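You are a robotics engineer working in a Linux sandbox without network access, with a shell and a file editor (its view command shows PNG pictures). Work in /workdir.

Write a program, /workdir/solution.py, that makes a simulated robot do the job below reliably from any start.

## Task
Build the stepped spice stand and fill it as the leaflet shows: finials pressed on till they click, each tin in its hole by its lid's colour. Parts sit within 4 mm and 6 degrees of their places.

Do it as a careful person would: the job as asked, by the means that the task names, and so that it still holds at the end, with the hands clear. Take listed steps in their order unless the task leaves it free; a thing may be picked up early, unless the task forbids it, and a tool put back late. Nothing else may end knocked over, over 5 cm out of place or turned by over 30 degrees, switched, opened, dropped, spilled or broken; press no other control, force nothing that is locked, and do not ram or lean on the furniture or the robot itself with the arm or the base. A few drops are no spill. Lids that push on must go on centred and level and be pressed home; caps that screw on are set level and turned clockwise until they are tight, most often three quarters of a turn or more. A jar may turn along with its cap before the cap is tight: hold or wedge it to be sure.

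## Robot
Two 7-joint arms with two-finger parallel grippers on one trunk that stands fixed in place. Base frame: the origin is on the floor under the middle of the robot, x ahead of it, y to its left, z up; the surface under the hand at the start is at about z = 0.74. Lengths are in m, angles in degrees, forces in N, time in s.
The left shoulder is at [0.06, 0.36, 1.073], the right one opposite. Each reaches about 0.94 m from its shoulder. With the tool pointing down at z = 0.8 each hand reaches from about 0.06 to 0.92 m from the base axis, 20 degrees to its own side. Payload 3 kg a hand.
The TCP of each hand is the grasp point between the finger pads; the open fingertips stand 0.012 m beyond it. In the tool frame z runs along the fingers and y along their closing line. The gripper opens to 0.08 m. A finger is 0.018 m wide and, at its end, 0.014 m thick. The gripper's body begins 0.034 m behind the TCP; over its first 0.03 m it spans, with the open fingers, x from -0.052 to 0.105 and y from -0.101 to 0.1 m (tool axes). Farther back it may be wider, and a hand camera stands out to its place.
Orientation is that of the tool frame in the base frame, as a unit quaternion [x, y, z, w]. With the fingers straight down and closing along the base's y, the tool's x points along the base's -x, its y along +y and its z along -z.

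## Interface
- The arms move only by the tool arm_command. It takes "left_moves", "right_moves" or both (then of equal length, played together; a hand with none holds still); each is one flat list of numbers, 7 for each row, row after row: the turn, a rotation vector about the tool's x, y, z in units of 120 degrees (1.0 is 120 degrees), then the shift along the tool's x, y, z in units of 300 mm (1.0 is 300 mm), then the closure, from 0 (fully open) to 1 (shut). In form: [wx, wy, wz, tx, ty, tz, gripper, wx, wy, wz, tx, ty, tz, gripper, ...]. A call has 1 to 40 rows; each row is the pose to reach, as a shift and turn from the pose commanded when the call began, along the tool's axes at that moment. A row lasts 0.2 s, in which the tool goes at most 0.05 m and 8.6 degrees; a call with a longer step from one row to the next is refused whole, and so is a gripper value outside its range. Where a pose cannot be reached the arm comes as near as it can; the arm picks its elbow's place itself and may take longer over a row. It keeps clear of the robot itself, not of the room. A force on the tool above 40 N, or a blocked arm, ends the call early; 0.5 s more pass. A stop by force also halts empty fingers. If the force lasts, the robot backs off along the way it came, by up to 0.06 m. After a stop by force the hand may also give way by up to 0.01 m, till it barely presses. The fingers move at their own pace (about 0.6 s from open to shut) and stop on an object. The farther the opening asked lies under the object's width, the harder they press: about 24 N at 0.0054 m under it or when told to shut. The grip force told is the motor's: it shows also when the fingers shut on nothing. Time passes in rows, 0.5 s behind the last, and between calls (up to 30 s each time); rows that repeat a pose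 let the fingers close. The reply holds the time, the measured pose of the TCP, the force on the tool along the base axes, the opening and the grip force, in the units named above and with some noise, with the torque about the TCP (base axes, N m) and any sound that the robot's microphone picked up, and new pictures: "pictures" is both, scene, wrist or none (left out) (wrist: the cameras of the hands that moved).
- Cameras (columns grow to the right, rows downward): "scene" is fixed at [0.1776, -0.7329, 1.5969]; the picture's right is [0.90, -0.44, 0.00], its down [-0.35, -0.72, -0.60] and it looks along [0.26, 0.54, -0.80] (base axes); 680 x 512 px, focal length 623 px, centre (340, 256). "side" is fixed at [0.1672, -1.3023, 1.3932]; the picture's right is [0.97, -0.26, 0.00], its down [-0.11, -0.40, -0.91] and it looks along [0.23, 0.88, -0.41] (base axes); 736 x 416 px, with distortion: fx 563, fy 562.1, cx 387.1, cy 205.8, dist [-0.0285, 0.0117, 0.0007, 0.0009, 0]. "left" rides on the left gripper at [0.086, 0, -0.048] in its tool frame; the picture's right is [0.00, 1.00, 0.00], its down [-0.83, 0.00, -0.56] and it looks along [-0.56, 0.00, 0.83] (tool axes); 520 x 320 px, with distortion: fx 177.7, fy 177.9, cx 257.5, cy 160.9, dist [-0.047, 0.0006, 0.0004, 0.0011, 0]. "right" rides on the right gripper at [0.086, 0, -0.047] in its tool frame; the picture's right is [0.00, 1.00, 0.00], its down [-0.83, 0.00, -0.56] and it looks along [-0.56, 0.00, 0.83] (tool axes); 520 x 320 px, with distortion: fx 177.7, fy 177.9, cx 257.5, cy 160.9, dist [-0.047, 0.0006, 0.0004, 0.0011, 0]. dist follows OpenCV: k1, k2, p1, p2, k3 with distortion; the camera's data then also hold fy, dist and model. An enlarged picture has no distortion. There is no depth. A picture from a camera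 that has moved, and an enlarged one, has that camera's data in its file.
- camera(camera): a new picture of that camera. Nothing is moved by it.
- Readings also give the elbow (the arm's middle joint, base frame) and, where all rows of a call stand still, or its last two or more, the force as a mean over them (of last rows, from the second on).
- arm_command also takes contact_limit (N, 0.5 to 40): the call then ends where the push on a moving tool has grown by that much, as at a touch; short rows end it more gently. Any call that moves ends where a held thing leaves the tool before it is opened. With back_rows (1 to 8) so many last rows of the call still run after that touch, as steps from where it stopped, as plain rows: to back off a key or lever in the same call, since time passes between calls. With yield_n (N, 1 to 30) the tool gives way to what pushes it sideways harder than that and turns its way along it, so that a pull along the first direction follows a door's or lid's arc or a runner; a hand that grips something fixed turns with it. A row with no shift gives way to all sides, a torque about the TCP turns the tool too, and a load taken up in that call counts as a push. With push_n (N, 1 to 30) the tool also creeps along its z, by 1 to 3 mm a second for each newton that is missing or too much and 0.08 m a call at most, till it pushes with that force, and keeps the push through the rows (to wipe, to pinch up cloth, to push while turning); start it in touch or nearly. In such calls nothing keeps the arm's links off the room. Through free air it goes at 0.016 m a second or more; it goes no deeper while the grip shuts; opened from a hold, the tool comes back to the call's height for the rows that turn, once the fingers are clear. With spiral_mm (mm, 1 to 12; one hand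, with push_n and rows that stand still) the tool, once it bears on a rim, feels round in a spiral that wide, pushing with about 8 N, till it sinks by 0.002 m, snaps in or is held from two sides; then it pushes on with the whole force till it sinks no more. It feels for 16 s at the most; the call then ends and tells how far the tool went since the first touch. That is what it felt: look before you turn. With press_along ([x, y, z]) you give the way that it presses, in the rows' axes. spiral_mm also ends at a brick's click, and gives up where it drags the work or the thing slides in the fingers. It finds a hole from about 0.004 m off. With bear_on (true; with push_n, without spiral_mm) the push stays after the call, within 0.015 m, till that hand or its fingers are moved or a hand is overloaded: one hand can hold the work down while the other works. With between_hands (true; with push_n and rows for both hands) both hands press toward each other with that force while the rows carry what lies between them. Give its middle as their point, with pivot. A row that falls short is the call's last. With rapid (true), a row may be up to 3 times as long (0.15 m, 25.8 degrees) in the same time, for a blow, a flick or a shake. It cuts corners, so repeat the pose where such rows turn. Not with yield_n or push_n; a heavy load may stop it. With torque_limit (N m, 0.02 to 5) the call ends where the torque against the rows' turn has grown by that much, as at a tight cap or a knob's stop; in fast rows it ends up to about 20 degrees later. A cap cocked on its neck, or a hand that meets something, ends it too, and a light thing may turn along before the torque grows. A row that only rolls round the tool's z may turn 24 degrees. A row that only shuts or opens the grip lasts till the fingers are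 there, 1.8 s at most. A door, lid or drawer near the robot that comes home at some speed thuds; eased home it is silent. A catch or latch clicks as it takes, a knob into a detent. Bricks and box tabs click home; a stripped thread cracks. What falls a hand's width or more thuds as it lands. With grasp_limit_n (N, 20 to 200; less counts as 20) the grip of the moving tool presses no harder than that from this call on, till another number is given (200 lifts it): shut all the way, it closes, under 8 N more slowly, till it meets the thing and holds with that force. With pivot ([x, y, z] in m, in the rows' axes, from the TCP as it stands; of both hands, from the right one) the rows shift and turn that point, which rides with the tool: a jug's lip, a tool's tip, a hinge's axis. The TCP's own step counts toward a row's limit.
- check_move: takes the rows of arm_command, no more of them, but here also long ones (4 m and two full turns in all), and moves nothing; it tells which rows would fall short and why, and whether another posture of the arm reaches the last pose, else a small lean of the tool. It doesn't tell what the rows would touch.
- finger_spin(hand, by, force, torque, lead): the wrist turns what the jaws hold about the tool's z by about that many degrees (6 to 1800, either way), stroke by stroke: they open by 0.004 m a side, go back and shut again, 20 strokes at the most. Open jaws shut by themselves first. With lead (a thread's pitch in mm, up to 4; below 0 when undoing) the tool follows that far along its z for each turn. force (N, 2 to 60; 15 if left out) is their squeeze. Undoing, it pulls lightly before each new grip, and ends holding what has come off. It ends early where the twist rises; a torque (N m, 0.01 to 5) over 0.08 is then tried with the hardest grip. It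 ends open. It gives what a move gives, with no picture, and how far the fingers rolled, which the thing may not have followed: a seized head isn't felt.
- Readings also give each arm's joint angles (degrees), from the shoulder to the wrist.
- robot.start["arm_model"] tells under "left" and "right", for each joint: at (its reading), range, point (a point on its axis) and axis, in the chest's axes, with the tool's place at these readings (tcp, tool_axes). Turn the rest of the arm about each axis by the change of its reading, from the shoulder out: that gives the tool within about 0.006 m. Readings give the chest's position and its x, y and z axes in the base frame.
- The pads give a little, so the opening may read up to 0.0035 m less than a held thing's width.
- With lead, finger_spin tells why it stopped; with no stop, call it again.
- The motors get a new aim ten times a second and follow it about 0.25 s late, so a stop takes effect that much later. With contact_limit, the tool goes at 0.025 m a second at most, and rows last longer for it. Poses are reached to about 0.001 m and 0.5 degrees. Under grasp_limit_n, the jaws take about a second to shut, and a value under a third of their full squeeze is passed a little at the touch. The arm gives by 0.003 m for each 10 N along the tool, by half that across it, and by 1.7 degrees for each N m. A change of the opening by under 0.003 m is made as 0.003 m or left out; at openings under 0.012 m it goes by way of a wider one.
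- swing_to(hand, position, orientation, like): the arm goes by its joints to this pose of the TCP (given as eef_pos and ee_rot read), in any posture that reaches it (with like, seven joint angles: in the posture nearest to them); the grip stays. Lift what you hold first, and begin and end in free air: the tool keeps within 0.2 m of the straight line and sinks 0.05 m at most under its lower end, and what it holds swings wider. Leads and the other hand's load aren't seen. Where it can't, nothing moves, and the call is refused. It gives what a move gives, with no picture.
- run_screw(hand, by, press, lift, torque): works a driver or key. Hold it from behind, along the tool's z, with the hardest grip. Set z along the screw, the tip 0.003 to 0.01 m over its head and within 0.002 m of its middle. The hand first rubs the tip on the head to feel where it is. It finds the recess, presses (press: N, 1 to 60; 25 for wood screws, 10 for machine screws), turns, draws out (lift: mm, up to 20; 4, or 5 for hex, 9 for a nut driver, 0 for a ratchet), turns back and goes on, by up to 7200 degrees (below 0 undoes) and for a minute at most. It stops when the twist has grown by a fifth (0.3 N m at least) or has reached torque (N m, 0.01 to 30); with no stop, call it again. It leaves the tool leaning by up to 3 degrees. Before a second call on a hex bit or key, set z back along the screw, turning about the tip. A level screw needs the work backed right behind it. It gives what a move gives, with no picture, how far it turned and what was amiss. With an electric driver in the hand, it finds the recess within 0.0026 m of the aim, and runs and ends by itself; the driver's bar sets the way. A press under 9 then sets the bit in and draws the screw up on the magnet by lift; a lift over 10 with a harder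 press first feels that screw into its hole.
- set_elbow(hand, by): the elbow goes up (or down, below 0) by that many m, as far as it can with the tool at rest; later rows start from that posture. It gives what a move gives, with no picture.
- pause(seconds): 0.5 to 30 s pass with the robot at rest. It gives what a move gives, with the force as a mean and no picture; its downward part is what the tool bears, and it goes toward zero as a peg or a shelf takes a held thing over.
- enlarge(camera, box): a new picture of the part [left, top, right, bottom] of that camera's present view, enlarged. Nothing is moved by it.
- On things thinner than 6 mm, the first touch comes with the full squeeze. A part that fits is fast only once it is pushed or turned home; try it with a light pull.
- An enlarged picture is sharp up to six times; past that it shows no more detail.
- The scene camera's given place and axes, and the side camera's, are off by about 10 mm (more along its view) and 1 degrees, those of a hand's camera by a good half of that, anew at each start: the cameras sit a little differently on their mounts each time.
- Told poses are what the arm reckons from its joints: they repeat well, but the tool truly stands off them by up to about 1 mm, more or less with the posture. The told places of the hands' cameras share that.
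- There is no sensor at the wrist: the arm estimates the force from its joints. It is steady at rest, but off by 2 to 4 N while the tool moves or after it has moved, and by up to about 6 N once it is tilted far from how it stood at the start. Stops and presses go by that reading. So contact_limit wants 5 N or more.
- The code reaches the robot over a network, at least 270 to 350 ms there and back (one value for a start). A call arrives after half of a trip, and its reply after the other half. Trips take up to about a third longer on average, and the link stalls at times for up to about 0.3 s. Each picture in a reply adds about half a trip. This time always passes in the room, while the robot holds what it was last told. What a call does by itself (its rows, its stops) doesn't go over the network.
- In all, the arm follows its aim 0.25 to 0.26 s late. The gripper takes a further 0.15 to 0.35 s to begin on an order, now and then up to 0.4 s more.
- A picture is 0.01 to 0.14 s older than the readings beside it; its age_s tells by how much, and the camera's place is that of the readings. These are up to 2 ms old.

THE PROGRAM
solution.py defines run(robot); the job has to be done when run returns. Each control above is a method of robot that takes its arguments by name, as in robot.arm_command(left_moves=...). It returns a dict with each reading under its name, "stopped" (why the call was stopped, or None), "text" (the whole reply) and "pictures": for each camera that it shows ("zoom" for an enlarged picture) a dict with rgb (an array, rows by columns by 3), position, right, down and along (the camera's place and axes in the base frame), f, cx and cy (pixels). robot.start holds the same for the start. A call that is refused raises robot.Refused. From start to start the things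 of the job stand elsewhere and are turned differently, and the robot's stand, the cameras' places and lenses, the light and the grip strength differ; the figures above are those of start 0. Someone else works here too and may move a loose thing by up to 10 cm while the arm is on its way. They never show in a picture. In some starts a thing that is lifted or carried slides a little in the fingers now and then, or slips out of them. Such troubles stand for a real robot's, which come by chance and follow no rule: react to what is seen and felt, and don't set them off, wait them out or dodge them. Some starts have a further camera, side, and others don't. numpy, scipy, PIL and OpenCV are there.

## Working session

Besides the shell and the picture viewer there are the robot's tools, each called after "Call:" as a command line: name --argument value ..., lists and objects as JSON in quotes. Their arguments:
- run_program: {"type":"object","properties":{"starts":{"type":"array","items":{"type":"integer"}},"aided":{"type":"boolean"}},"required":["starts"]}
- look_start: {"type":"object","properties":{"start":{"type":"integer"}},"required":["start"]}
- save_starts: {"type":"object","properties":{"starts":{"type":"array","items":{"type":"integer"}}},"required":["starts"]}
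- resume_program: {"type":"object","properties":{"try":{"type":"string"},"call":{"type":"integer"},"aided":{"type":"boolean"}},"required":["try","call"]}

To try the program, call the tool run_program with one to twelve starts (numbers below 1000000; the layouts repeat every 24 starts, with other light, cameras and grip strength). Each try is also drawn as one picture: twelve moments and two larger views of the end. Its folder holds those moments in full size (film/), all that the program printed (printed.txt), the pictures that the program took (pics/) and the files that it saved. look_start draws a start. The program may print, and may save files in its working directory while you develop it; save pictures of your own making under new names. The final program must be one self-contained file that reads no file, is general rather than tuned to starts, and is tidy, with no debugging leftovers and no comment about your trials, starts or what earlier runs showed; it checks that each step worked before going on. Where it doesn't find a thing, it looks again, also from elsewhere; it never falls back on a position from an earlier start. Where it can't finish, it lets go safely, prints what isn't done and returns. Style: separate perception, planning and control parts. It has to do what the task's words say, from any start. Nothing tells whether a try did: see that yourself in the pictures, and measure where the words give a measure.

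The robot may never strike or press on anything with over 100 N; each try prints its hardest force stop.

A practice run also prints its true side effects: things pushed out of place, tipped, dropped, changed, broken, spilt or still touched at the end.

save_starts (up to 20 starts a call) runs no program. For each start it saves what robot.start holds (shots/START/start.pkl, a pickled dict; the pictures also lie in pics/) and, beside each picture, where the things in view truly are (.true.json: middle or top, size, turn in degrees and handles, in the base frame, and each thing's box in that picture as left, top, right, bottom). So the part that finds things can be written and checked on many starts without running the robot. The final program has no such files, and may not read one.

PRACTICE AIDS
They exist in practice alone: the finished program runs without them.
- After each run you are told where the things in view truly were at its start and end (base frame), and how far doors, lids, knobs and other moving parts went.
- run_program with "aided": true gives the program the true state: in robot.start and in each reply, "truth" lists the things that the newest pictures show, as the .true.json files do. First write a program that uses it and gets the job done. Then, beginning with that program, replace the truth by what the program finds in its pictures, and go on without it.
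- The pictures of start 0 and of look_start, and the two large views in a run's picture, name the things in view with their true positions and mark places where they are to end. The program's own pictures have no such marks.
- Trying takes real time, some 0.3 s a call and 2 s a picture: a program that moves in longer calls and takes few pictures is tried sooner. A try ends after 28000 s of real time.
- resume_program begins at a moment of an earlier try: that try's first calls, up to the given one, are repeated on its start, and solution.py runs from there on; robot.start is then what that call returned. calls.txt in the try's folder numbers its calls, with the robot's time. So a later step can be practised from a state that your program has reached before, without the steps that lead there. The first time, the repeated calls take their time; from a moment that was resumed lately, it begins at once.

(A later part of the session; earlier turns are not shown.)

```bash
cd /workdir/dev; cat src/50_control.py; cat trace.py reg.py sub.py resume.py x_f2.py
```

```text
# ======================================================================================
# Control: one hand and its camera
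# ======================================================================================

class Trouble(Exception):
    """A step did not work; `place` is where to look for what went wrong."""

    def __init__(self, text, place=None):
        super().__init__(text)
        self.place = place


@dataclass
class Load:
    """A held thing, its pose in the tool frame, its width between the pads, and the pose it was taken from.

    clung: how often it has stayed on a finger when the hand opened.
    """
    thing: Thing
    pose: np.ndarray
    width: float
    origin: np.ndarray
    clung: int = 0


class Aim:
    """The pose last commanded, from which all moves count.

    No reading tells it and every landing scatters round it, so a Kalman filter estimates it from the landings.
    """
    SCATTER = np.diag(1 / stiffness((0.4, 0.4, 0.5, 0.25, 0.25, 0.25)))

    def __init__(self, pose):
        self.pose, self.doubt = pose, 9 * self.SCATTER

    def move_to(self, pose):
        carry = np.eye(6)
        carry[:3, 3:] = np.cross(place_of(pose) - place_of(self.pose), np.eye(3))
        self.pose, self.doubt = pose, carry @ self.doubt @ carry.T + 0.03 * self.SCATTER

    def learn(self, landing):
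        miss = np.r_[place_of(landing) - place_of(self.pose), np.radians(turn_vector(landing @ inverse(self.pose)))]
        gain = self.doubt @ np.linalg.inv(self.doubt + self.SCATTER)
        step = small_motion(gain @ miss)
        self.pose = frame(place_of(self.pose) + place_of(step), step[:3, :3] @ self.pose[:3, :3])
        self.doubt = self.doubt - gain @ self.doubt


class Hand:
    """One arm with its gripper and camera."""

    FULL_OPENING, ROWS = 0.08, 20

    def __init__(self, robot, name):
        self.robot, self.name, self.arm = robot, name, Arm(name, robot.start["chest position"])
        self.load, self.closure, self.clicked = None, 0.0, False
        self.read(robot.start)
        self.posture = [float(angle) for angle in robot.start[f"{name}_joint angles"]]
        self.aim, self.lens = Aim(self.pose), robot.start["pictures"][name]
        self.eye = Eye(inverse(self.pose) @ camera_pose(self.lens))

    def read(self, reply):
        self.pose = frame(reply[f"{self.name}_eef_pos"], Rotation.from_quat(reply[f"{self.name}_ee_rot"]).as_matrix())
        self.opening = reply[f"{self.name}_gripper_width"]
        if self.load:
            self.load.thing.pose = self.pose @ self.load.pose

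    def poses_along(self, corners, stride, twist):
        """Poses from the aim along straight lines between the corners, in steps no longer than these."""
        poses = [self.aim.pose]
        for corner in corners:
            poses += self.arm.way(poses[-1], corner, stride, twist)
        return poses[1:]

    def moves(self, poses):
        """The poses as the robot takes them: as rows that count from the aim, and may turn past half a circle."""
        rows, spin = [], np.zeros(3)
        for step in (inverse(self.aim.pose) @ pose for pose in poses):
            short = turn_vector(step)
            spin = min(short, short - 360 * unit(short), key=lambda vector: norm(vector - spin))
            rows += [*spin / 120, *place_of(step) / 0.3, self.closure]
        return {f"{self.name}_moves": [float(number) for number in rows]}

    def reaches(self, corners):
        """Whether the arm would get round the corners from its present posture; nothing moves."""
        try:
            return "fall short" not in self.robot.check_move(**self.moves(self.poses_along(corners, 0.2, 35)))["text"]
        except self.robot.Refused:  # too long to be checked
            return True

    def follow(self, poses, **options):
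        """Pass through the poses, a row each. Returns the last reply; it tells if the way was cut short."""
        for first in range(0, len(poses), self.ROWS):
            part = poses[first:first + self.ROWS]
            try:
                reply = self.robot.arm_command(**self.moves(part), **options)
            except self.robot.Refused as refusal:
                raise Trouble(f"a move was refused: {refusal}", place_of(self.pose)) from refusal
            self.read(reply)
            self.clicked |= any(sound in str(reply.get("heard", "")) for sound in ("snap", "click"))
            self.aim.move_to(part[-1])
            distance, angle = pose_gap(self.pose, part[-1])
            if reply["stopped"] or "push_n" in options or distance > 8 * MM or angle > 4:
                self.aim = Aim(self.pose)
                break
        if self.load and self.opening < self.load.width - 6 * MM:
            raise Trouble(f"the {self.load.thing.name} slipped out of the fingers", self.load.thing.middle)
        return reply

    def travel(self, corners, stride=45 * MM):
        """Move through free air, along straight lines between the corners."""
        poses = self.poses_along(corners, min(stride, 35 * MM) if self.load else stride, 8)
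        stopped = self.follow(poses + poses[-1:])["stopped"]
        distance, angle = pose_gap(self.pose, corners[-1])
        if stopped:
            raise Trouble(f"the {self.name} hand was stopped: {stopped}", place_of(self.pose))
        if distance > 8 * MM or angle > 4:
            self.untangle()
            raise Trouble(f"the {self.name} arm fell short", place_of(corners[-1]))
        self.aim.learn(self.pose)

    def untangle(self):
        """Lift the hand as far as it goes, and swing the arm by its joints into a posture like its first."""
        for _ in range(5):
            self.follow([shift(z=min(30 * MM, 1.1 - self.pose[2, 3])) @ self.pose])
        goal = self.arm.at_ease
        with suppress(self.robot.Refused):
            self.read(self.robot.swing_to(hand=self.name, position=place_of(goal).tolist(), like=self.posture,
                                          orientation=Rotation.from_matrix(goal[:3, :3]).as_quat().tolist()))
        self.aim = Aim(self.pose)

    def creep(self, corners, stride, limit):
        """Move slowly along straight lines between the corners, and stop at a push of `limit`."""
        return self.follow(self.poses_along(corners, stride, 2), contact_limit=limit)

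    def bear_down(self, poses, force, **options):
        """Pass through the poses while pushing down with a force, also if the hand leans."""
        if lean_of(self.pose @ FINGERS_DOWN) > 10:
            options["press_along"] = (-self.aim.pose[2, :3]).tolist()
        self.follow(poses, push_n=force, **options)

    def feel_in(self):
        """Push lightly and, if the held part doesn't sink, feel round for the hole that it has just missed."""
        height = self.pose[2, 3]
        self.bear_down([self.aim.pose] * 4, 8)
        if self.pose[2, 3] > height - 3 * MM:
            self.bear_down([self.aim.pose] * 3, 9, spiral_mm=3)

    def set_opening(self, width):
        self.closure = float(np.clip(1 - width / self.FULL_OPENING, 0, 1))
        self.follow([self.aim.pose] * 2)

    def grip(self, load):
        """Shut the fingers, and tell whether they have the thing between them."""
        self.set_opening(0.0)
        self.load = load if -5 * MM < self.opening - load.width < 3 * MM else None
        return self.load is load

    def carried_off(self, load):
        """Whether a thing that was let go has come along on a finger; if so, it is gripped again."""
        return self.grip(replace(load, clung=load.clung + 1))

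    def look(self, points):
        """An enlarged picture of the part of the camera's view in which the points lie."""
        local = transform(inverse(self.pose @ self.eye.mount @ self.eye.correction), points)
        slopes = local[:, :2] / np.maximum(local[:, 2:], 0.01)
        r = np.minimum(norm(slopes), 2.2)[:, None]
        k1, k2 = self.lens["dist"][:2]
        bent = unit(slopes) * r * (1 + k1 * r ** 2 + k2 * r ** 4)
        pixels = bent * self.lens["f"] + (self.lens["cx"], self.lens["cy"])
        size = np.array(self.lens["rgb"].shape[1::-1])
        low = np.clip(pixels.min(axis=0), 0, size - 20)
        high = np.clip(pixels.max(axis=0), low + 20, size)
        picture = self.robot.enlarge(camera=self.name, box=[int(n) for n in (*low, *high)])["pictures"]["zoom"]
        view = View(picture, self.eye, self.opening)
        if self.load:
            self.load.thing.pose = view.tool @ self.load.pose
        return view

    def stance_to_see(self, camera, heading, tilt):
        """The tool pose that puts the camera at a point, or as near to it as the arm reaches."""
        pose = tool_pose((0, 0, 0), heading, tilt)
        pose = frame(camera - place_of(pose @ self.eye.mount)) @ pose
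        while self.arm.stretch(pose) > 0.68:
            pose = shift(*0.01 * unit(self.arm.shoulder - place_of(pose))[:2]) @ pose
        return pose


# ---- development trace (not part of the final file) ----
import pickle, time, traceback, os
np.set_printoptions(precision=2,suppress=True,linewidth=200)
_log=open('trace.txt','w');_T=[0.0];_N=[0,0];_J=[None]
def say(*a): print(f'{_T[0]:6.1f} c{_N[0]}',*a,file=_log,flush=True)
def tw(T): return np.r_[place_of(T)*1e3,turn_vector(T)]
class Spy:
    def __init__(s,r): s.r=r;s.start=r.start;s.Refused=r.Refused
    def __getattr__(s,n):
        def f(**k):
            d=getattr(s.r,n)(**k);_N[0]+=1;_T[0]=d.get('t',_T[0])
            if n=='check_move':
                if 'short' in d['text']: say('   check',d['text'][-200:])
            elif n!='enlarge':
                a=k.get('hand') or('left' if 'left_moves' in k else 'right');m=k.get(a+'_moves',[0]*7)
                extra=[l for l in d['text'].splitlines() if not l.startswith(("t:","left_","right_","chest")) and "joints allow" not in l]
                say('  ',n[:3],a[0],len(m)//7,(np.array(m[-4:-1])*300).round(1),{x:y for x,y in k.items() if 'moves' not in x} or '','->',np.array(d.get(a+'_eef_pos',[0]))*1e3,'F',d.get(a+'_wrist_force'),'w',d.get(a+'_gripper_width'),d.get(a+'_grip_force'),'q',[round(x) for x in d.get(a+'_joint angles',[])],*[l.replace('the force on the tool changed by as much as was asked','LIM').split('; the commanded')[0] for l in extra])
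            return d
        return f
SH={s.name:s for s in(PLINTH,SIDE,RISER,RAIL,FINIAL,TIN,LEAFLET)}
_V=[]
def snap(tag,views=None):
    """save the newest view with the present beliefs"""
    j=_J[0];os.makedirs('dbg',exist_ok=True)
    for v in views or _V[-1:]:
        _N[1]+=1
        pickle.dump(dict(jpg=cv2.imencode('.png',v.rgb)[1],f=v.focal,c=v.centre,tool=v.tool,mount=v.eye.mount,cor=v.eye.correction,cast=v.eye.cast,casts={n:h.eye.cast for n,h in j.hands.items()},opening=v.opening,things=[(t.shape.name,t.pose,t.colour,t in j.scene.stand) for t in j.scene.things],eyes={n:(h.eye.mount,h.eye.correction) for n,h in j.hands.items()},out=j.out,mat=j.scene.mat and (j.scene.mat.shape.boxes,j.scene.mat.pose)),open(f'dbg/{_N[1]:03d}_{tag}.pkl','wb'))
def hook(cls,name,after=None,before=None):
    f=getattr(cls,name)
    def g(s,*a,**k):
        b=before(s,*a) if before else None
        try: r=f(s,*a,**k)
        except Trouble as e:
            if not hasattr(e,'told'): e.told=1;say('TROUBLE',name,e);snap('trouble')
            raise
        if after: after(s,r,b,*a)
        return r
    setattr(cls,name,g)
def _look(s,v,b,*a): v.opening=s.opening;_V.append(v);del _V[:-30]
hook(Hand,'look',_look)
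def _survey(s,r,b):
    say('SURVEY',{sh.name:s.scene.missing(sh) for sh in s.scene.KIT if s.scene.missing(sh)},*[np.r_[tw(h.eye.correction),h.eye.cast[:2]] for h in s.hands.values()],'cpu',round(time.process_time()));snap('survey',_V)
hook(Job,'survey',_survey)
def _off(s,seat,t):
    g=seat.goal(s.plinth);return tw(inverse(g)@nearest_alike(t.pose,t.shape,g))
def _last(t): return _V[-2:] if t.shape.high[1]>.1 else _V[-1:]
def _sight(s,r,b,hand,seat,*a):
    t=hand.load.thing;g=seat.goal(s.plinth)
    say('sight',seat.name,'slid',tw(hand.load.pose@inverse(b[0])),'stand',tw(inverse(b[1])@s.plinth.pose)[[0,1,2,5]],'goal',tw(inverse(b[2])@g)[[0,1,2,5]],'off',_off(s,seat,t),'cr',round(credit(t,_last(t),s.scene.things),2),round(edge_support(s.scene.stand,_last(t),s.scene.things)[0],2),f'#{_N[1]+1}');snap('sight',_last(t))
hook(Job,'sight',_sight,lambda s,h,seat,*a:(h.load.pose,s.plinth.pose,seat.goal(s.plinth)))
def _take(s,r,b,plan,*a):
    t=plan.thing;say('TOOK',t.name,'moved',tw(inverse(b)@t.pose),'cr',round(credit(t,_last(t),s.scene.things),2),tin_tint(t,_V[-1:],s.scene.things) if t.shape is TIN else '',f'#{_N[1]+1}');snap('take',_last(t))
hook(Job,'take',_take,lambda s,p,*a:(say('TAKE',p.thing.name,p.arm.name,round(p.cost,1),place_of(p.grip.pose)*1e3,'at',p.thing.middle*1e3,'lean',round(lean_of(p.thing.pose)),*[round(heading_of(x@FINGERS_DOWN)) for x in(p.take,p.leave)]),p.thing.pose)[1])
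def _seated(s,r,b,hand,seat,t):
    say('SEATED',seat.name,r,_off(s,seat,t),round(credit(t,_last(t),s.scene.things),2),f'#{_N[1]+1}','cpu',round(time.process_time()));snap('seated',_last(t))
hook(Job,'seated',_seated)
_S=[None]
hook(Job,'insert',lambda s,r,b,hand,seat,*a:say('INSERTED',seat.name,_off(s,seat,hand.load.thing)),lambda s,h,seat,*a:_S.__setitem__(0,seat))
hook(Hand,'feel_in',lambda h,r,b,*a:say('FELT',_S[0].name,b,'->',_off(_J[0],_S[0],h.load.thing)),lambda h,*a:_off(_J[0],_S[0],h.load.thing))
def _insp(s,r,b,spot):
    say('INSPECT',np.array(spot[:2]),'gone',[t.name for t in b if t not in s.scene.things],'new',[(t.name,(t.middle*1e3).round().tolist(),round(lean_of(t.pose))) for t in s.scene.things if t not in b],'missing',{sh.name:s.scene.missing(sh) for sh in s.scene.KIT if s.scene.missing(sh)},f'#{_N[1]+1}');snap('inspect',_V[-3:])
hook(Job,'inspect',_insp,lambda s,*a:list(s.scene.things))
hook(Job,'press',lambda s,r,b,h,*a:say('PRESSED',h.clicked));hook(Job,'bring');hook(Job,'rehearse',lambda s,r,b,p:r or say('SHUNNED',p.thing.name,p.arm.name,len(p.arm.shunned),tw(p.take),tw(p.leave)));hook(Hand,'untangle',lambda h,*a:say('UNTANGLED',tw(h.pose)));hook(Job,'check_tins',lambda s,*a:say('CHECK',np.array([credit(x.thing,_V[-3:],s.scene.things) for x in s.seats[9:] if x.thing]),np.array([norm(_off(s,x,x.thing)[:3]) for x in s.seats[9:] if x.thing]).round(1)));hook(Job,'roll',lambda s,r,b,p:say('ROLLED',p.thing.name,p.arm.name,tw(p.take),tw(p.leave)[:3]));hook(Job,'set_down',lambda s,*a:say('SETDOWN'))
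def run(robot):
    j=_J[0]=Job(Spy(robot))
    try: j.run()
    except Exception as e: say(traceback.format_exc());print('EXC',repr(e))
    say('END',sum(s.thing is not None for s in j.seats));print('seated',sum(s.thing is not None for s in j.seats),'t',_T[0],'cpu',round(time.process_time()))
"""reg.py out [pattern] : redo saved inspections in which something was missing"""
from show import *
import re,os,ast
def ortho(S):
    for t in S.things: t.pose=frame(place_of(t.pose),Rotation.from_matrix(t.pose[:3,:3]).as_matrix())
def cases(pat):
    for d in sorted(sum((glob.glob('/workdir/runs/'+p) for p in pat.split(',')),[])):
        if not os.path.exists(d+'/trace.txt'): continue
        blank=0
        for l in open(d+'/trace.txt'):
            m=re.search(r'INSPECT \[(.*?)\] gone (\[.*?\]) new (\[.*\]) missing (\{.*\}) #(\d+)',l)
            if not m: continue
            new=ast.literal_eval(m[3]);miss=ast.literal_eval(m[4]);blank=0 if new or not miss else blank+1
            if new or (miss and blank<=1): yield os.path.basename(d),int(m[5]),np.array(m[1].split(),float),new,miss
def redo(run,i,spot,new):
    V=[dbg(run,k)[0] for k in range(i,i+3)];S=dbg(run,i)[1];ortho(S)
    for n,p,_ in new: S.things.remove(min((t for t in S.things if t.name==n),key=lambda t:norm(t.middle*1e3-p)))
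    b=list(S.things);top=TopView(V,spot,(0.19,0.22))
    for sh in S.KIT: S.find(sh,top)
    S.name_tins(V)
    return V,S,[t for t in S.things if t not in b]
if __name__=='__main__':
    C=list(cases(sys.argv[2]));k,n=map(int,sys.argv[3].split('/')) if len(sys.argv)>3 else (0,1)
    with open(sys.argv[1],'w') as f:
        for run,i,spot,new,miss in C[k::n]:
            t0=time.time();V,S,got=redo(run,i,spot,new)
            same=len(got)==len(new) and all(any(t.name==a and norm(t.middle*1e3-p)<4 for a,p,_ in new) for t in got)
            print(run,i,'same' if same else 'DIFF',f'{time.time()-t0:.0f}s',[(t.name,(t.middle*1e3).round().tolist(),round(lean_of(t.pose)),round(float(credit(t,V,S.things)),2)) for t in got],'' if same else ('was',new),miss or '',file=f,flush=True)
def sub(f,a,b,n=1):
    f=f if '/' in f or f.endswith('.py') else __import__('glob').glob(f'/workdir/dev/src/{f}*')[0]
    s=open(f).read();assert a in s,(f,a);open(f,'w').write(s.replace(a,b,n))
def cut(f,a,b,new):
    """replace from a up to (not including) b"""
    f=f if '/' in f or f.endswith('.py') else __import__('glob').glob(f'/workdir/dev/src/{f}*')[0]
    s=open(f).read();i=s.index(a);j=s.index(b,i) if b else len(s);open(f,'w').write(s[:i]+new+s[j:])


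def restore(robot,run,i,extra=()):
    """a Job in the state of dbg picture i of a run"""
    import glob
    d=pickle.load(open(glob.glob(f'/workdir/runs/{run}/dbg/{i:03d}_*')[0],'rb'));st=int(run.split('start')[1].split('_')[0])
    s0=pickle.load(open(f'/workdir/shots/{st}/start.pkl','rb'));sp=Spy(robot);sp.start=s0;j=_J[0]=Job(sp)
    now=sp.pause(seconds=.5)
    for n,h in j.hands.items():
        h.read(now);h.aim=Aim(h.pose);h.closure=1-h.opening/.08
        if 'casts' in d: h.eye.cast=d['casts'][n]
        if 'eyes' in d: h.eye.mount,h.eye.correction=d['eyes'][n]
        elif np.allclose(h.eye.mount,d['mount'],atol=1e-6): h.eye.correction=d['cor']
    j.out={n for n,h in j.hands.items() if abs(h.pose[1,3])<.5 or h.pose[2,3]<1.05}
    S=j.scene;S.things=[Thing(SH[n],p,c) for n,p,c,_ in d['things']];S.stand=[t for t in S.things if t.shape is PLINTH]
    S.mat=Thing(Shape('mat','mat',180,boxes=d['mat'][0]/MM),d['mat'][1]);j.seats=stand_seats(list(LIDS))
    for seat in j.seats:
        for t in S.loose(seat.shape):
            if norm(place_of(t.pose)-place_of(j.plinth.pose@seat.pose))<.004: seat.thing=t;S.stand.append(t)
    return j


def run(robot):
    r,i,spot,names=CASE
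    j=restore(robot,r,i);S=j.scene
    for t in S.things: t.pose=frame(place_of(t.pose),Rotation.from_matrix(t.pose[:3,:3]).as_matrix())
    j.ATTEMPTS=3
    try:
        j.inspect(np.array(spot))
        for s in j.seats:
            if s.name in names and not s.thing: j.fill(s);print(s.name,bool(s.thing))
        j.withdraw()
    except Exception as e: say(traceback.format_exc());print('EXC',repr(e))
```

```bash
cd /workdir/dev; cat src/60_job.py
```

```text
# ======================================================================================
# The job
# ======================================================================================

def patch(middle, half_x, half_y, height=0.0):
    """Points that span a piece of the table."""
    return np.asarray(middle) + np.array(list(product((-half_x, 0, half_x), (-half_y, 0, half_y), (0, height))))


def close_ups(things, margin):
    """Sets of points for pictures of things of one shape: one set or, if they are long, one for each end."""
    shape = things[0].shape
    low, high = shape.low - margin, shape.high + margin
    spans = [(low[1], -0.04), (0.04, high[1])] if high[1] > 0.1 else [(low[1], high[1])]
    boxes = [list(product((low[0], high[0]), span, (low[2], high[2]))) for span in spans]
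    return [np.vstack([transform(thing.pose, box) for thing in things]) for box in boxes]


class Job:
    ATTEMPTS = 8

    def __init__(self, robot):
        self.scene, self.seats = Scene(), []
        self.hands = {name: Hand(robot, name) for name in ("right", "left")}
        self.arms = [hand.arm for hand in self.hands.values()]
        self.out, self.tried, self.lost = set(self.hands), [], 0

    @property
    def plinth(self):
        return self.scene.stand[0]

    # ---------------------------------------------------------------- moving

    def hand_for(self, point):
        """The hand on a point's side; near the middle, the one that is at work."""
        return max(self.hands.values(),
                   key=lambda hand: bool(hand.load) + hand.arm.side * point[1] + 0.2 * (hand.name in self.out))

    def call_out(self, hand):
        """Let a hand have the table to itself."""
        for other in self.hands.values():
            if other is not hand:
                self.park(other)
        self.out.add(hand.name)

    def go(self, hand, pose):
        """Take a hand to a pose, clear of all known things and with the other hand out of the way."""
        self.call_out(hand)
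        self.move(hand, pose)

    def move(self, hand, pose):
        apart = [hand.load.thing] if hand.load else []
        opening = max(hand.opening, hand.FULL_OPENING * (1 - hand.closure))
        hand.travel(Clearance(self.scene, *apart).route(hand.arm, hand.pose, pose, opening, hand.load))

    def park(self, hand):
        if hand.name in self.out:
            self.move(hand, hand.arm.parked)
            self.out.remove(hand.name)

    def look_from(self, hand, camera, heading, tilt, *patches):
        self.go(hand, hand.stance_to_see(np.asarray(camera), heading, tilt))
        return [hand.look(points) for points in patches]

    # ---------------------------------------------------------------- looking round

    def find_plinth(self):
        hand = self.hands["right"]
        for x, y in ((0.42, -0.12), (0.5, 0.1), (0.5, -0.3), (0.32, 0.0)):
            middle = np.array([x + 0.1, y, MAT_Z])
            views = self.look_from(hand, (x, y, 1.22), 0, 18, patch(middle, 0.28, 0.42))
            self.scene.find(PLINTH, TopView(views, middle[:2], (0.28, 0.35)), blur=6 * MM)
            if self.scene.things:
                self.scene.stand = self.scene.things[:1]
                return views
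        raise Trouble("no plinth in sight")

    def circle_plinth(self, hand):
        """Views of the plinth from all round and from far to the hand's side, to calibrate its camera by."""
        middle, side, views = place_of(self.plinth.pose), hand.arm.side, []
        for heading, tilt, slant in ((20, 10, 15), (-50, 28, 0), (-110, 0, 28), (-170, 22, 8)):
            camera = middle + 0.29 * (UP - np.tan(np.radians(slant)) * turn(z=side * heading)[:3, 0])
            views += self.look_from(hand, camera, side * heading, tilt, patch(middle + (0.02, 0, 0), 0.1, 0.17, 0.02))
        for y in (0.15, 0.37):
            patches = [patch(middle + (x, side * (0.1 + y / 2), 0), 0.14, 0.22, 0.08) for x in (-0.02, 0.2)]
            views += self.look_from(hand, middle + (0.02, side * y, 0.38), 0, 18, *patches)
        return views

    def calibrate(self, hand, views, spread):
        """Find the camera's true mount and its colour cast, and which way round the plinth stands."""
        fit([Group([self.plinth], spread)], views, [], 12 * MM, hand.eye)
        _, plinth = self.scene.weigh(self.plinth, views, MM)
        self.plinth.pose = plinth.pose
        if credit(self.plinth, views, []) < LIKELY:
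            raise Trouble(f"the {hand.name} camera doesn't show the plinth clearly")
        hand.eye.cast = colour_cast(self.plinth, views)

    def survey(self):
        """Find all things, calibrate both cameras and read the leaflet."""
        scene, right, left = self.scene, self.hands["right"], self.hands["left"]
        views = self.find_plinth()
        views += self.circle_plinth(right)
        self.calibrate(right, views, (15, 15, 0.3, 0.05, 0.05, 3))
        self.read_order(right)
        views += self.circle_plinth(left)
        self.calibrate(left, [view for view in views if view.eye is left.eye], (0.5, 0.5, 0.1, 0.05, 0.05, 0.3))
        middle, half = self.plinth.middle[:2] + (0.08, -0.04), (0.3, 0.56)
        scene.mat = find_mat(views, middle, half)
        high = [view for view in views if place_of(view.pose)[2] > 1.1]
        top = TopView(high, middle, half, scene.loose(LEAFLET))
        self.find_missing(high, top)
        for hand in self.hands.values():
            groups = [Group([thing], scene.looseness(thing)) for thing in scene.things]
            fit(groups, [view for view in views if view.eye is hand.eye], [], 1.5 * MM, hand.eye)
        scene.review(top)
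        self.find_missing(high, top)

    def read_order(self, hand):
        """Find the leaflet behind the plinth and take the places of the tins from it."""
        middle, views = place_of(self.plinth.pose), []
        for y in (-0.16, -0.03, -0.3, 0.12):
            behind = patch(middle + (0.35, y, 0), 0.07, 0.24, 0.08)
            views += self.look_from(hand, middle + (0.12, y, 0.36), 0, 8, behind)
            if len(views) > 1:
                self.scene.find(LEAFLET, TopView(views, middle[:2] + (0.35, -0.1), (0.12, 0.42)))
            for leaflet in self.scene.loose(LEAFLET):
                if colours := read_leaflet(leaflet, views):
                    self.seats = stand_seats(colours)
                    return
        raise Trouble("the leaflet can't be read")

    def find_missing(self, views, top):
        for shape in self.scene.KIT:
            self.scene.find(shape, top)
        self.scene.name_tins(views)

    def inspect(self, spot):
        """Look at the things round a point from three sides, and bring the scene up to date there."""
        hand, middle, views = self.hand_for(spot), np.array([*spot[:2], MAT_Z]), []
        for x, y in ((-0.1, -0.09), (0.02, 0.0), (-0.1, 0.09)):
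            views += self.look_from(hand, middle + (x, y, 0.38), 0, 18, patch(middle, 0.17, 0.2, 0.06))
        top = TopView(views, middle[:2], (0.19, 0.22), [hand.load.thing] if hand.load else [])
        self.scene.review(top)
        for seat in self.seats:  # a tin that has fallen into a hole shows too little to be found otherwise
            if seat.shape is TIN and seat.guided:
                self.scene.find_at(Thing(TIN, seat.goal(self.plinth)), views)
        self.find_missing(views, top)
        return views

    def search(self, near):
        """Look round a point, and then all over the table while more parts are missing than count as lost."""
        self.inspect(near)
        zones = [place_of(self.plinth.pose) + (x, y, 0) for x in (-0.03, 0.22) for y in (-0.5, -0.24, 0.02, 0.28, 0.5)]
        for zone in sorted(zones, key=lambda zone: norm(zone[:2] - near[:2])):
            if self.scene.missing_parts() > self.lost:
                self.inspect(zone)
        self.lost = self.scene.missing_parts()

    # ---------------------------------------------------------------- handling

    def take(self, plan):
        """Look at a thing from close by, and grip it."""
        hand, thing, grip = self.hands[plan.arm.name], plan.thing, plan.grip
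        self.tried.append((plan.arm, grip))
        back = max(0.0, thing.corners[:, 2].max() - plan.take[2, 3]) + 30 * MM
        hand.closure = 1 - grip.wide / hand.FULL_OPENING
        self.go(hand, backed_off(plan.take, thing, back))
        held_as, place = inverse(thing.pose) @ plan.take, thing.middle
        views = [hand.look(points) for points in close_ups([thing], 22 * MM)]
        if self.scene.settle(thing, views, 3 * MM) < LIKELY:
            self.scene.things.remove(thing)
            raise Trouble(f"the {thing.name} isn't where it was", place)
        if thing.shape is TIN and not self.scene.confirm_colour(thing, views):
            raise Trouble(f"the tin has a {thing.colour} lid", place)
        tool = shift(*thing.middle - place) @ plan.take if grip in PINCHES else thing.pose @ held_as
        if hand.creep([backed_off(tool, thing, back - 8 * MM), tool], 5 * MM, 10)["stopped"]:
            if pose_gap(hand.pose, tool)[0] > 4 * MM:
                if grip.leans:
                    plan.arm.shunned.append(plan.take)
                raise Trouble(f"the fingers met something on their way to the {thing.name}", place)
            tool = hand.pose
        if not hand.grip(Load(thing, inverse(tool) @ thing.pose, grip.width, thing.pose)):
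            hand.set_opening(grip.wide)
            raise Trouble(f"the fingers missed the {thing.name}", place)
        return hand

    def sight(self, hand, seat, blur):
        """Measure in the same pictures how the hand holds its part and where the stand is."""
        thing, scene = hand.load.thing, self.scene
        guides = [guide.thing for guide, _ in seat.guides]
        goal = Thing(thing.shape, nearest_alike(seat.goal(self.plinth), thing.shape, thing.pose))
        views = [hand.look(points) for points in close_ups([thing, goal], 20 * MM)]
        if scene.fit_held(thing, views[-1].tool, views, blur) < 0.45:
            raise Trouble(f"the {thing.name} isn't in the fingers as it was", thing.middle)
        hand.load.pose = inverse(views[-1].tool) @ thing.pose
        fit([Group(scene.stand, (2, 2, 0.3, 0.05, 0.05, 0.5))], views, scene.things, blur)
        if guides:
            fit([Group([guide], (0.5, 0.5, 0.1, 0.2, 0.2, 0.2)) for guide in guides], views, scene.things, 0.7 * MM)
        support, count = edge_support(scene.stand, views, scene.things)
        if support < FAINT and count > 30:
            raise Trouble("the stand isn't where it was", self.plinth.middle)

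    def insert(self, hand, seat, leave):
        """Line the held part up over its place and lower it home, feeling for the hole if it misses."""
        def tool_at(height):
            goal = nearest_alike(seat.goal(self.plinth), seat.shape, leave @ hand.load.pose)
            return shift(z=height) @ goal @ inverse(hand.load.pose)

        def height():
            return hand.load.thing.pose[2, 3] - seat.goal(self.plinth)[2, 3]

        rest = (leave @ hand.load.pose)[2, 3] - seat.goal(self.plinth)[2, 3]
        rest = rest if rest > 1.5 * MM and seat.fall else 0.0
        overview = 90 * MM if seat.shape is RISER else seat.entry + 25 * MM
        self.go(hand, tool_at(overview))
        for _ in range(3):
            self.sight(hand, seat, 3 * MM)
            hand.travel([tool_at(seat.entry + 5 * MM)], 15 * MM)
            self.sight(hand, seat, MM)
            end = tool_at(rest or -5 * MM)
            hand.creep([tool_at(seat.entry + 2 * MM), end], 2.5 * MM, 7)
            if height() > rest + 4 * MM:
                hand.feel_in()
                if rest + 4 * MM < height() < seat.entry - 3 * MM:
                    hand.creep([shift(z=end[2, 3] - hand.pose[2, 3]) @ hand.pose], 2.5 * MM, 10)
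            if height() < rest + 4 * MM:
                return
            hand.travel([shift(z=overview - height()) @ hand.pose], 15 * MM)
        raise Trouble(f"the {seat.name} doesn't go into its place", hand.load.thing.middle)

    def press(self, hand, finial):
        """Press a finial that stands on its pin with the shut fingertips, till it clicks."""
        hand.closure = 1.0
        tips = shift(z=FINIAL_HEIGHT * MM + FINGERTIPS) @ FINGERS_DOWN
        _, touch = best_stance(Clearance(self.scene, finial), hand.arm, frame(place_of(finial.pose)), FINIAL, tips, 0.0)
        for force in (20, 30):
            self.go(hand, shift(z=12 * MM) @ touch)
            hand.set_opening(0.0)
            hand.creep([shift(z=-22 * MM) @ touch], 1.5 * MM, force)
            if hand.clicked:
                break
        hand.closure = 0.7
        hand.travel([shift(z=20 * MM) @ touch], 15 * MM)

    def set_down(self, hand, leave):
        """Lower the held thing till it stands, let go of it, and check that it stays."""
        self.go(hand, shift(z=20 * MM) @ leave)
        hand.creep([shift(z=-10 * MM) @ leave], 2.5 * MM, 7)
        load = self.let_go(hand)
        views = [hand.look(points) for points in close_ups([load.thing], 22 * MM)]
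        if self.scene.settle(load.thing, views, 3 * MM) < LIKELY and hand.carried_off(load):
            raise Trouble(f"the {load.thing.name} came along on a finger", load.thing.middle)

    def let_go(self, hand):
        """Open the fingers a little and lift them clear. Returns what they held."""
        load, hand.load = hand.load, None
        hand.set_opening(load.width + 2 * RELEASE_GAP)
        rise = max(0.0, load.thing.corners[:, 2].max() - hand.pose[2, 3]) + 35 * MM
        clear = backed_off(hand.aim.pose, load.thing, rise)
        if load.clung:  # strip it off the finger, against what it stands on
            hand.creep([shift(z=-16 * MM) @ hand.aim.pose], 2 * MM, min(14 + 7 * load.clung, 32))
        hand.travel([clear], 15 * MM)
        return load

    def tip_over(self, plan):
        """Set a thing down at a slant, and look how it has come to rest."""
        self.set_down(self.take(plan), plan.leave)
        self.search(place_of(plan.leave))

    def roll(self, plan):
        """Roll a thing under the shut fingertips, and look where it has come to rest."""
        hand = self.hands[plan.arm.name]
        hand.closure = 1.0
        self.go(hand, shift(z=20 * MM) @ plan.take)
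        hand.set_opening(0.0)
        hand.creep([shift(z=-8 * MM) @ plan.take], 1.5 * MM, 5)
        third = shift(*place_of(plan.leave - plan.take)[:2] / 3)
        for _ in range(3):
            hand.bear_down(hand.arm.way(hand.aim.pose, third @ hand.aim.pose, 1.2 * MM, 2), 5)
        hand.travel([shift(z=40 * MM) @ hand.pose], 10 * MM)
        self.search(plan.thing.middle)

    def seated(self, hand, seat, thing):
        """Check from above that a part sits in its place."""
        scene = self.scene
        thing.pose = nearest_alike(seat.goal(self.plinth), seat.shape, thing.pose)
        views = [hand.look(points) for points in close_ups([thing], 22 * MM)]
        groups = [Group(scene.stand, (1, 1, 0.3, 0.05, 0.05, 0.3)), Group([thing], SNUG)]
        fit(groups, views, scene.things, 1.5 * MM)
        return credit(thing, views, scene.things) > 0.45 and seat.holds(thing, self.plinth)

    # ---------------------------------------------------------------- the steps

    def qualms(self, arm, grip):
        """What speaks against an arm and a grip: that the arm is parked, or that they were tried for this seat."""
        parked = arm.name not in self.out
        return parked + sum(0.3 + 0.4 * (used is grip) for by, used in self.tried if by is arm)

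    def planner(self, thing, movable=()):
        return Planner(self.scene, self.arms, thing, self.qualms, movable)

    def rehearse(self, plan):
        """Have the robot check a plan's moves. If they would fall short, the arm shuns the stance that is to blame."""
        hand, corners = self.hands[plan.arm.name], []
        self.call_out(hand)
        for stance in (plan.take, plan.leave):
            corners += [shift(z=rise * MM) @ stance for rise in (80, 0, 80)]
            if not hand.reaches(corners + [hand.arm.at_ease]):
                hand.arm.shunned.append(stance)
                return False
        return True

    def best_plan(self, things, kind):
        """The best plan of a kind for any of the things, among those that the arms can carry out."""
        planners = [self.planner(thing) for thing in things]
        for _ in range(10):
            plan = cheapest(map(kind, planners))
            if plan is None or self.rehearse(plan):
                return plan
        return None

    def candidates(self, seat):
        return list(filter(seat.suits, self.scene.loose(seat.shape)))

    def next_to_move(self, seat):
        """The parts that suit a seat or, before them, one that has fallen into it, onto them or onto the stand."""
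        candidates, goal = self.candidates(seat), Thing(seat.shape, seat.goal(self.plinth))
        fallen = [thing for thing in self.scene.loose(*self.scene.PARTS)
                  if any(map(thing.lies_over, [goal, *candidates] + [self.plinth] * seat.suits(thing)))]
        return sorted(fallen, key=seat.suits)[:1] or candidates

    def rearrange(self, things):
        """Make one of some like things easier to take: move, tip or roll it, or move a tin that hems it in."""
        seat = next(seat for seat in self.seats if seat.suits(things[0]) and seat.thing is None)
        if plan := self.best_plan(things, Planner.topple):
            self.tip_over(plan)
        elif plan := self.best_plan(things, lambda planner: planner.detour(seat)):
            self.set_down(self.take(plan), plan.leave)
        elif plan := self.best_plan(things, Planner.pinch):
            self.tip_over(plan)
        elif plan := self.best_plan(things, Planner.roll):
            self.roll(plan)
        elif plan := self.clearing(things[0], seat):
            self.unseat(plan.thing)
            self.set_down(self.take(plan), plan.leave)
        else:
            raise Trouble(f"no way to take the {things[0].name}", things[0].middle)

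    def clearing(self, thing, seat):
        """A plan to move one of the tins aside that keep the hand from a thing, where these are fewest."""
        movable = [tin for tin in self.scene.others(thing) if tin.shape is TIN]
        while True:
            planner = self.planner(thing, movable)
            wish = planner.to_seat(seat) or planner.topple() or planner.detour(seat) or planner.pinch()
            hand = wish and gripper(wish.take, wish.grip.wide)
            if not (tins := hand and planner.clearance.in_the_way(hand)):
                return None
            if plan := self.best_plan(tins, lambda other: other.aside(hand)):
                return plan
            movable = [tin for tin in movable if tin not in tins]

    def unseat(self, thing):
        """Count a thing as loose again."""
        for seat in self.seats:
            if seat.thing is thing:
                seat.thing = None
                self.scene.stand.remove(thing)

    def plan_for(self, seat):
        """A transfer of a loose part straight to its seat; if there is none yet, things are rearranged first."""
        for _ in range(4):
            if things := self.next_to_move(seat):
                if seat.suits(things[0]) and (plan := self.best_plan(things, lambda planner: planner.to_seat(seat))):
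                    return plan
                self.rearrange(things)
        raise Trouble(f"no way to bring the {seat.name} to its place", self.plinth.middle)

    def carry_to(self, seat):
        """Bring a loose part to its seat. Returns the hand and the part."""
        plan = self.plan_for(seat)
        hand = self.take(plan)
        hand.clicked = False
        for _ in range(4):
            self.insert(hand, seat, plan.leave)
            load = self.let_go(hand)
            if self.seated(hand, seat, plan.thing):
                return hand, plan.thing
            if not hand.carried_off(load):
                break
        raise Trouble(f"the {seat.name} doesn't sit in its place", plan.thing.middle)

    def bring(self, seat):
        there = [thing for thing in self.candidates(seat) if seat.holds(thing, self.plinth)]
        hand, thing = (self.hand_for(there[0].middle), there[0]) if there else self.carry_to(seat)
        if seat.shape is FINIAL and (there or not hand.clicked):
            self.press(hand, thing)
            if not self.seated(hand, seat, thing):
                raise Trouble(f"the {seat.name} came off its pin", thing.middle)
            if not hand.clicked:
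                print(f"{seat.name}: pressed hard, but no click was heard")
        seat.thing = thing
        self.scene.stand.append(thing)

    def put_away(self, hand):
        """Set the held thing on a free spot or, if there is none, where it was taken from."""
        load, planner = hand.load, self.planner(hand.load.thing)
        hold, opening = inverse(load.pose), load.width + 2 * RELEASE_GAP
        stances = (best_stance(planner.clearance, hand.arm, spot, load.thing.shape, hold, opening)
                   for spot in planner.free_spots(0))
        self.set_down(hand, next((tool for cost, tool in stances if cost < np.inf), load.origin @ hold))

    def empty_hands(self):
        """Put away what a hand still holds, and forget where a thing is that has slipped out."""
        for hand in self.hands.values():
            if hand.load and hand.opening < hand.load.width - 6 * MM:
                self.scene.things.remove(hand.load.thing)
                hand.load = None
            if hand.load:
                self.put_away(hand)

    def fill(self, seat):
        """Bring a part to its seat; after any trouble, empty the hands, look round and begin again."""
        self.tried, place = [], None
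        for arm in self.arms:
            arm.shunned.clear()
        for _ in range(self.ATTEMPTS):
            try:
                self.empty_hands()
                if place is not None:
                    self.search(place)
                if not self.candidates(seat):
                    self.lost = 0
                    self.search(self.plinth.middle)
                if self.candidates(seat):
                    self.bring(seat)
                return
            except Trouble as trouble:
                print(f"{seat.name}: {trouble}")
                place = trouble.place

    def check_tins(self):
        """Look at the stand once more, and count the seats as empty that don't show their tins."""
        scene, views = self.scene, self.inspect(self.plinth.middle)
        for seat in self.seats:
            if seat.shape is TIN and (tin := seat.thing):
                if scene.settle(tin, views, 1.5 * MM) < FAINT or not seat.holds(tin, self.plinth):
                    print(f"{seat.name}: not seen in its hole")
                    self.unseat(tin)
                    scene.things.remove(tin)

    def build(self):
        """Take the steps in the leaflet's order. Only a part that carries others ends the job if it fails."""
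        self.survey()
        if self.scene.missing_parts():
            self.search(self.plinth.middle + (0.05, 0.3, 0))
        for _ in range(3):
            for seat in self.seats:
                if seat.thing is None:
                    self.fill(seat)
                if seat.thing is None and seat.shape not in (FINIAL, TIN):
                    return
            self.check_tins()
            if all(seat.thing for seat in self.seats):
                return

    def withdraw(self):
        """Let go of everything and take both hands away from the stand."""
        for _ in range(self.ATTEMPTS):
            try:
                self.empty_hands()
                for hand in self.hands.values():
                    self.park(hand)
                return
            except Trouble as trouble:
                print(f"while withdrawing: {trouble}")

    def run(self):
        try:
            self.build()
        except Trouble as trouble:
            print(f"giving up: {trouble}")
        self.withdraw()
        undone = [seat.name for seat in self.seats if seat.thing is None] if self.seats else ["the whole stand"]
        print("not done: " + ", ".join(undone) if undone else "the stand is built and filled")


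def run(robot):
    Job(robot).run()
```

```bash
cd /workdir; cp -r dev/src dev/src_v9; for s in 110 113; do echo == $s; grep -v "    arm" runs/074_start$s/trace.txt | grep -n -m1 "TAKE green" ; grep -v "    arm" runs/074_start$s/trace.txt | awk '/TAKE green/{f=1} f' | head -22 | cut -c1-260; done; echo == 116;  grep -v "    arm" runs/074_start116/trace.txt | awk '/TAKE blue/{f=1} f' | head -8 | cut -c1-260
```

```text
== 110
74: 450.4 c239 TAKE green tin left 2.2 [ 0.  0. 64.] at [682.69 200.49 792.59] lean 0 -30 -75
 450.4 c239 TAKE green tin left 2.2 [ 0.  0. 64.] at [682.69 200.49 792.59] lean 0 -30 -75
 460.2 c243 TOOK green tin moved [-0.17  0.4  -1.06 -0.21  0.35 -0.27] cr 0.81 [-0.43 -0.65  3.94] #82
 463.0 c244 TROUBLE insert the green tin slipped out of the fingers
 470.0 c250 INSPECT [0.67 0.08] gone [] new [('green tin', [831.0, -88.0, 758.0], 90)] missing {} #84
 509.8 c266 INSPECT [ 0.83 -0.09] gone [] new [] missing {} #87
 509.8 c266 ROLLED green tin right [828.2  -88.97 788.04 -21.68 164.68   2.66] [796.35 -85.89 788.04]
 538.0 c281 INSPECT [ 0.83 -0.09] gone [] new [] missing {} #90
 538.0 c281 ROLLED green tin right [823.31 -87.56 788.06 -41.29 154.1    7.65] [791.37 -85.66 788.06]
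 566.4 c296 INSPECT [ 0.83 -0.08] gone [] new [] missing {} #93
 566.4 c296 ROLLED green tin right [823.01 -83.66 787.56 -41.29 154.1    7.65] [791.24 -87.48 787.56]
 602.2 c311    swi r 1 [0 0 0] {'hand': 'right', 'position': [0.45, -0.3, 1.14], 'like': [4.6, 6.4, 5.2, 108.6, -0.6, 64.9, 10.0], 'orientation': [0.0, 1.0, 0.0, 6.123233995736766e-17]} -> [ 449.8 -300.1 1140.2] F [1.6, 0.4, -0.4] w 0.0 19.5 q [4, -30, 4, 138,
 602.2 c311 UNTANGLED [ 449.8  -300.1  1140.2     0.18  179.66    0.18]
 602.2 c311 TROUBLE roll the right arm fell short
 608.8 c317 INSPECT [ 0.79 -0.09] gone ['green tin'] new [('green tin', [836.0, -79.0, 758.0], 90)] missing {} #97
 641.7 c332 INSPECT [ 0.84 -0.08] gone ['green tin'] new [('green tin', [819.0, -80.0, 758.0], 89)] missing {} #100
 641.7 c332 ROLLED green tin right [833.13 -80.13 787.69 -21.68 164.68   2.66] [801.13 -80.46 787.69]
 680.7 c347    swi r 1 [0 0 0] {'hand': 'right', 'position': [0.45, -0.3, 1.14], 'like': [4.6, 6.4, 5.2, 108.6, -0.6, 64.9, 10.0], 'orientation': [0.0, 1.0, 0.0, 6.123233995736766e-17]} -> [ 450.6 -300.  1140.4] F [1.8, 0.3, -0.2] w 0.0 19.6 q [7, -30, 2, 138,
 680.7 c347 UNTANGLED [ 450.6  -300.   1140.4     0.36  179.77    0.  ]
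 680.7 c347 TROUBLE roll the right arm fell short
 687.5 c353 INSPECT [ 0.79 -0.08] gone ['green tin'] new [('green tin', [829.0, -55.0, 756.0], 90)] missing {} #104
 720.5 c368 INSPECT [ 0.83 -0.06] gone ['green tin'] new [('green tin', [816.0, -59.0, 757.0], 89)] missing {} #107
 720.5 c368 ROLLED green tin right [826.49 -56.18 786.23 -21.68 164.68   2.66] [795.45 -63.97 786.23]
== 113
70: 373.2 c221 TAKE green tin left 2.1 [ 0.  0. 64.] at [664.68 168.25 791.89] lean 0 -45 -75
 373.2 c221 TAKE green tin left 2.1 [ 0.  0. 64.] at [664.68 168.25 791.89] lean 0 -45 -75
 383.0 c225 TOOK green tin moved [ 0.31 -0.8  -1.36  0.14  0.35  0.22] cr 0.74 [-0.42 -0.65  3.81] #80
 384.6 c226 TROUBLE insert the green tin slipped out of the fingers
 391.5 c232 INSPECT [0.65 0.08] gone [] new [('green tin', [806.0, -77.0, 758.0], 90)] missing {} #82
 438.2 c248    swi r 1 [0 0 0] {'hand': 'right', 'position': [0.45, -0.3, 1.14], 'like': [10.1, -8.2, 6.2, 140.4, 1.2, 47.7, 15.3], 'orientation': [0.0, 1.0, 0.0, 6.123233995736766e-17]} -> [ 450.2 -300.1 1139.9] F [-0.9, 1.2, -0.4] w 0.0 16.9 q [7, -30, 1, 13
 438.2 c248 UNTANGLED [ 450.2  -300.1  1139.9     0.36  179.77    0.36]
 438.2 c248 TROUBLE roll the right arm fell short
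 444.7 c254 INSPECT [ 0.78 -0.07] gone ['green tin'] new [('green tin', [776.0, -67.0, 757.0], 90)] missing {} #86
 483.6 c269    swi r 1 [0 0 0] {'hand': 'right', 'position': [0.45, -0.3, 1.14], 'like': [10.1, -8.2, 6.2, 140.4, 1.2, 47.7, 15.3], 'orientation': [0.0, 1.0, 0.0, 6.123233995736766e-17]} -> [ 450.  -299.9 1140.2] F [0.2, 0.0, -1.8] w 0.0 17.2 q [9, -30, 0, 138
 483.6 c269 UNTANGLED [ 450.   -299.9  1140.2     0.    179.77   -0.18]
 483.6 c269 TROUBLE roll the right arm fell short
 490.0 c275 INSPECT [ 0.75 -0.07] gone ['green tin'] new [] missing {'tin': 1} #90
 517.0 c281 INSPECT [ 0.73 -0.02] gone [] new [] missing {'tin': 1} #93
 547.8 c287 INSPECT [ 0.73 -0.28] gone [] new [('green tin', [719.0, -78.0, 770.0], 90)] missing {} #96
 547.8 c289 TAKE green tin right 5.3 [ 0.  0. 65.] at [719.41 -78.12 769.65] lean 90 -93 90
 570.5 c291 TROUBLE take the green tin isn't where it was
 579.2 c297 INSPECT [ 0.72 -0.08] gone [] new [] missing {'tin': 1} #100
 612.0 c303 INSPECT [ 0.73 -0.02] gone [] new [] missing {'tin': 1} #103
 642.5 c309 INSPECT [ 0.73 -0.28] gone [] new [('green tin', [719.0, -74.0, 769.0], 90)] missing {} #106
 642.5 c311 TAKE green tin right 6.0 [ 0.  0. 65.] at [719.26 -74.37 769.18] lean 90 -92 90
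 664.9 c313 TROUBLE take the green tin isn't where it was
 673.5 c319 INSPECT [ 0.72 -0.07] gone [] new [] missing {'tin': 1} #110
== 116
 468.4 c269 TAKE blue tin left 3.5 [ 0.  0. 65.] at [416.02 357.34 757.12] lean 90 89 -60
 483.8 c274 TOOK blue tin moved [ 0.16 -0.13 -0.01  0.05  0.01 -0.  ] cr 0.91 [-0.19  0.5   4.33] #91
 488.1 c275 TROUBLE set_down the blue tin slipped out of the fingers
 495.5 c281 INSPECT [0.41 0.3 ] gone [] new [] missing {'tin': 1} #93
 517.5 c287 INSPECT [0.46 0.27] gone [] new [] missing {'tin': 1} #96
 539.3 c293 INSPECT [0.46 0.49] gone [] new [] missing {'tin': 1} #99
 556.6 c299 INSPECT [0.46 0.01] gone [] new [] missing {'tin': 1} #102
 581.1 c305 INSPECT [0.71 0.27] gone [] new [] missing {'tin': 1} #105
```

```bash
cd /workdir; cat dev/show.py | head -40; ls runs | tail -14; for s in 110 113 116; do awk '/TAKE (green|blue)/{f=1} f' runs/074_start$s/trace.txt | grep -B4 -m1 "TROUBLE" | cut -c1-250; echo; done
```

```text
"""show.py run ids... : overlay of saved beliefs"""
from off import *
SH={s.name:s for s in(PLINTH,SIDE,RISER,RAIL,FINIAL,TIN,LEAFLET)}
def rundir(r): return sorted(glob.glob(f'/workdir/runs/{r}' if '_' in str(r) else f'/workdir/runs/*_start{r}'))[-1]
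_C={}
def oldcast(r,cor):
    """casts for runs saved before they were measured"""
    if r not in _C:
        _C[r]=[];ids=sorted(int(p.split('/')[-1][:3]) for p in glob.glob(f'{rundir(r)}/dbg/*survey*'));G={}
        for i in ids: v,S=dbg(r,i);G.setdefault(v.eye.correction.tobytes(),[]).append(v)
        _C[r]=[(V[0].eye.correction,colour_cast(S.stand[0],V)) for V in G.values()]
    return next((c for k,c in _C[r] if np.allclose(k,cor)),(0.,0.,0.))
def dbg(r,i):
    d=pickle.load(open(glob.glob(f'{rundir(r)}/dbg/{int(i):03d}_*')[0],'rb'))
    v=View.__new__(View);v.rgb=cv2.imdecode(d['jpg'],1);v.focal,v.centre,v.tool=d['f'],d['c'],d['tool'];v.eye=Eye(d['mount'],d['cor'],d.get('cast') or oldcast(r,d['cor']));v.gripper=gripper(v.tool,d['opening'],False)
    S=Scene();S.things=[Thing(SH[n],p,c) for n,p,c,_ in d['things']];S.stand=[t for t,q in zip(S.things,d['things']) if q[3]]
    if d['mat']: S.mat=Thing(Shape('mat','mat',180,boxes=d['mat'][0]/MM),d['mat'][1])
    return v,S
if __name__=='__main__':
    ims=[];r=sys.argv[1];args=sys.argv[2:]
    for a in args:
        if ':' in a: r,a=a.split(':')
        v,S=dbg(r,a.rstrip('r'));im=draw(v,[] if a.endswith('r') else S.things,1.5 if len(args)<5 else 1);cv2.putText(im,f'{r}:{a}',(4,14),0,.5,(255,255,0));ims.append(im)
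    mont(ims,2 if len(args)<5 else 3,'/tmp/a.png')
071_start95
073_start95
074_start107
074_start108
074_start109
074_start110
074_start111
074_start112
074_start113
074_start114
074_start115
074_start116
074_start117
074_start118
 458.1 c242    arm l 10 [ 0.9  0.2 47.8] {'contact_limit': 10} -> [683.6 201.2 816.2] F [4.3, 1.1, 2.7] w 0.0486 0.0 q [4, 37, 11, 105, -11, 38, -9]
 460.2 c243    arm l 2 [-0.  0.  0.]  -> [683.5 201.3 816.3] F [4.3, 1.1, 2.6] w 0.0357 25.0 q [4, 37, 11, 105, -11, 38, -9]
 460.2 c243 TOOK green tin moved [-0.17  0.4  -1.06 -0.21  0.35 -0.27] cr 0.81 [-0.43 -0.65  3.94] #82
 463.0 c244    arm l 14 [  39.  -158.7 -119.1]  -> [667.5  85.1 949.8] F [3.0, 1.3, 1.4] w 0.0 17.3 q [7, 29, 20, 98, -11, 55, -24] stopped in row 9 (left hand): the held thing left the tool
 463.0 c244 TROUBLE insert the green tin slipped out of the fingers

 380.9 c224    arm l 10 [-0.8 -1.1 47. ] {'contact_limit': 10} -> [665.6 167.4 813.3] F [-1.5, 0.4, 0.9] w 0.0489 0.0 q [0, 38, 19, 107, -19, 38, -15]
 383.0 c225    arm l 2 [-0.  0.  0.]  -> [665.6 167.2 813.5] F [-1.8, 0.6, -0.1] w 0.0357 23.1 q [0, 38, 19, 107, -19, 39, -15]
 383.0 c225 TOOK green tin moved [ 0.31 -0.8  -1.36  0.14  0.35  0.22] cr 0.74 [-0.42 -0.65  3.81] #80
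 384.6 c226    arm l 14 [   6.2 -160.8 -120.1]  -> [649.4  74.8 842.6] F [-0.9, 1.6, 0.0] w 0.0 16.1 q [5, 38, 23, 102, -21, 44, -21] stopped in row 5 (left hand): the held thing left the tool
 384.6 c226 TROUBLE insert the green tin slipped out of the fingers

 401.4 c228    arm l 10 [-0.6 -0.4 47.2] {'contact_limit': 10} -> [543.3 270.8 815.9] F [1.3, -0.1, 0.1] w 0.0484 0.1 q [8, 19, 2, 139, -3, 23, -62]
 403.5 c229    arm l 2 [0. 0. 0.]  -> [543.3 270.9 816.1] F [1.2, -0.1, 0.3] w 0.0354 36.6 q [8, 19, 2, 139, -2, 23, -62]
 403.5 c229 TOOK red tin moved [-0.09 -0.38 -0.58 -0.14  0.2   0.22] cr 0.83 [ 0.87 -0.13  4.25] #78
 405.2 c230    arm l 20 [-262.3  -95.2 -121. ]  -> [542.4 271.1 919.2] F [1.3, 0.8, -1.5] w 0.0 28.4 q [7, 4, 4, 139, 0, 38, -64] stopped in row 4 (left hand): the held thing left the tool
 405.2 c230 TROUBLE insert the red tin slipped out of the fingers
```

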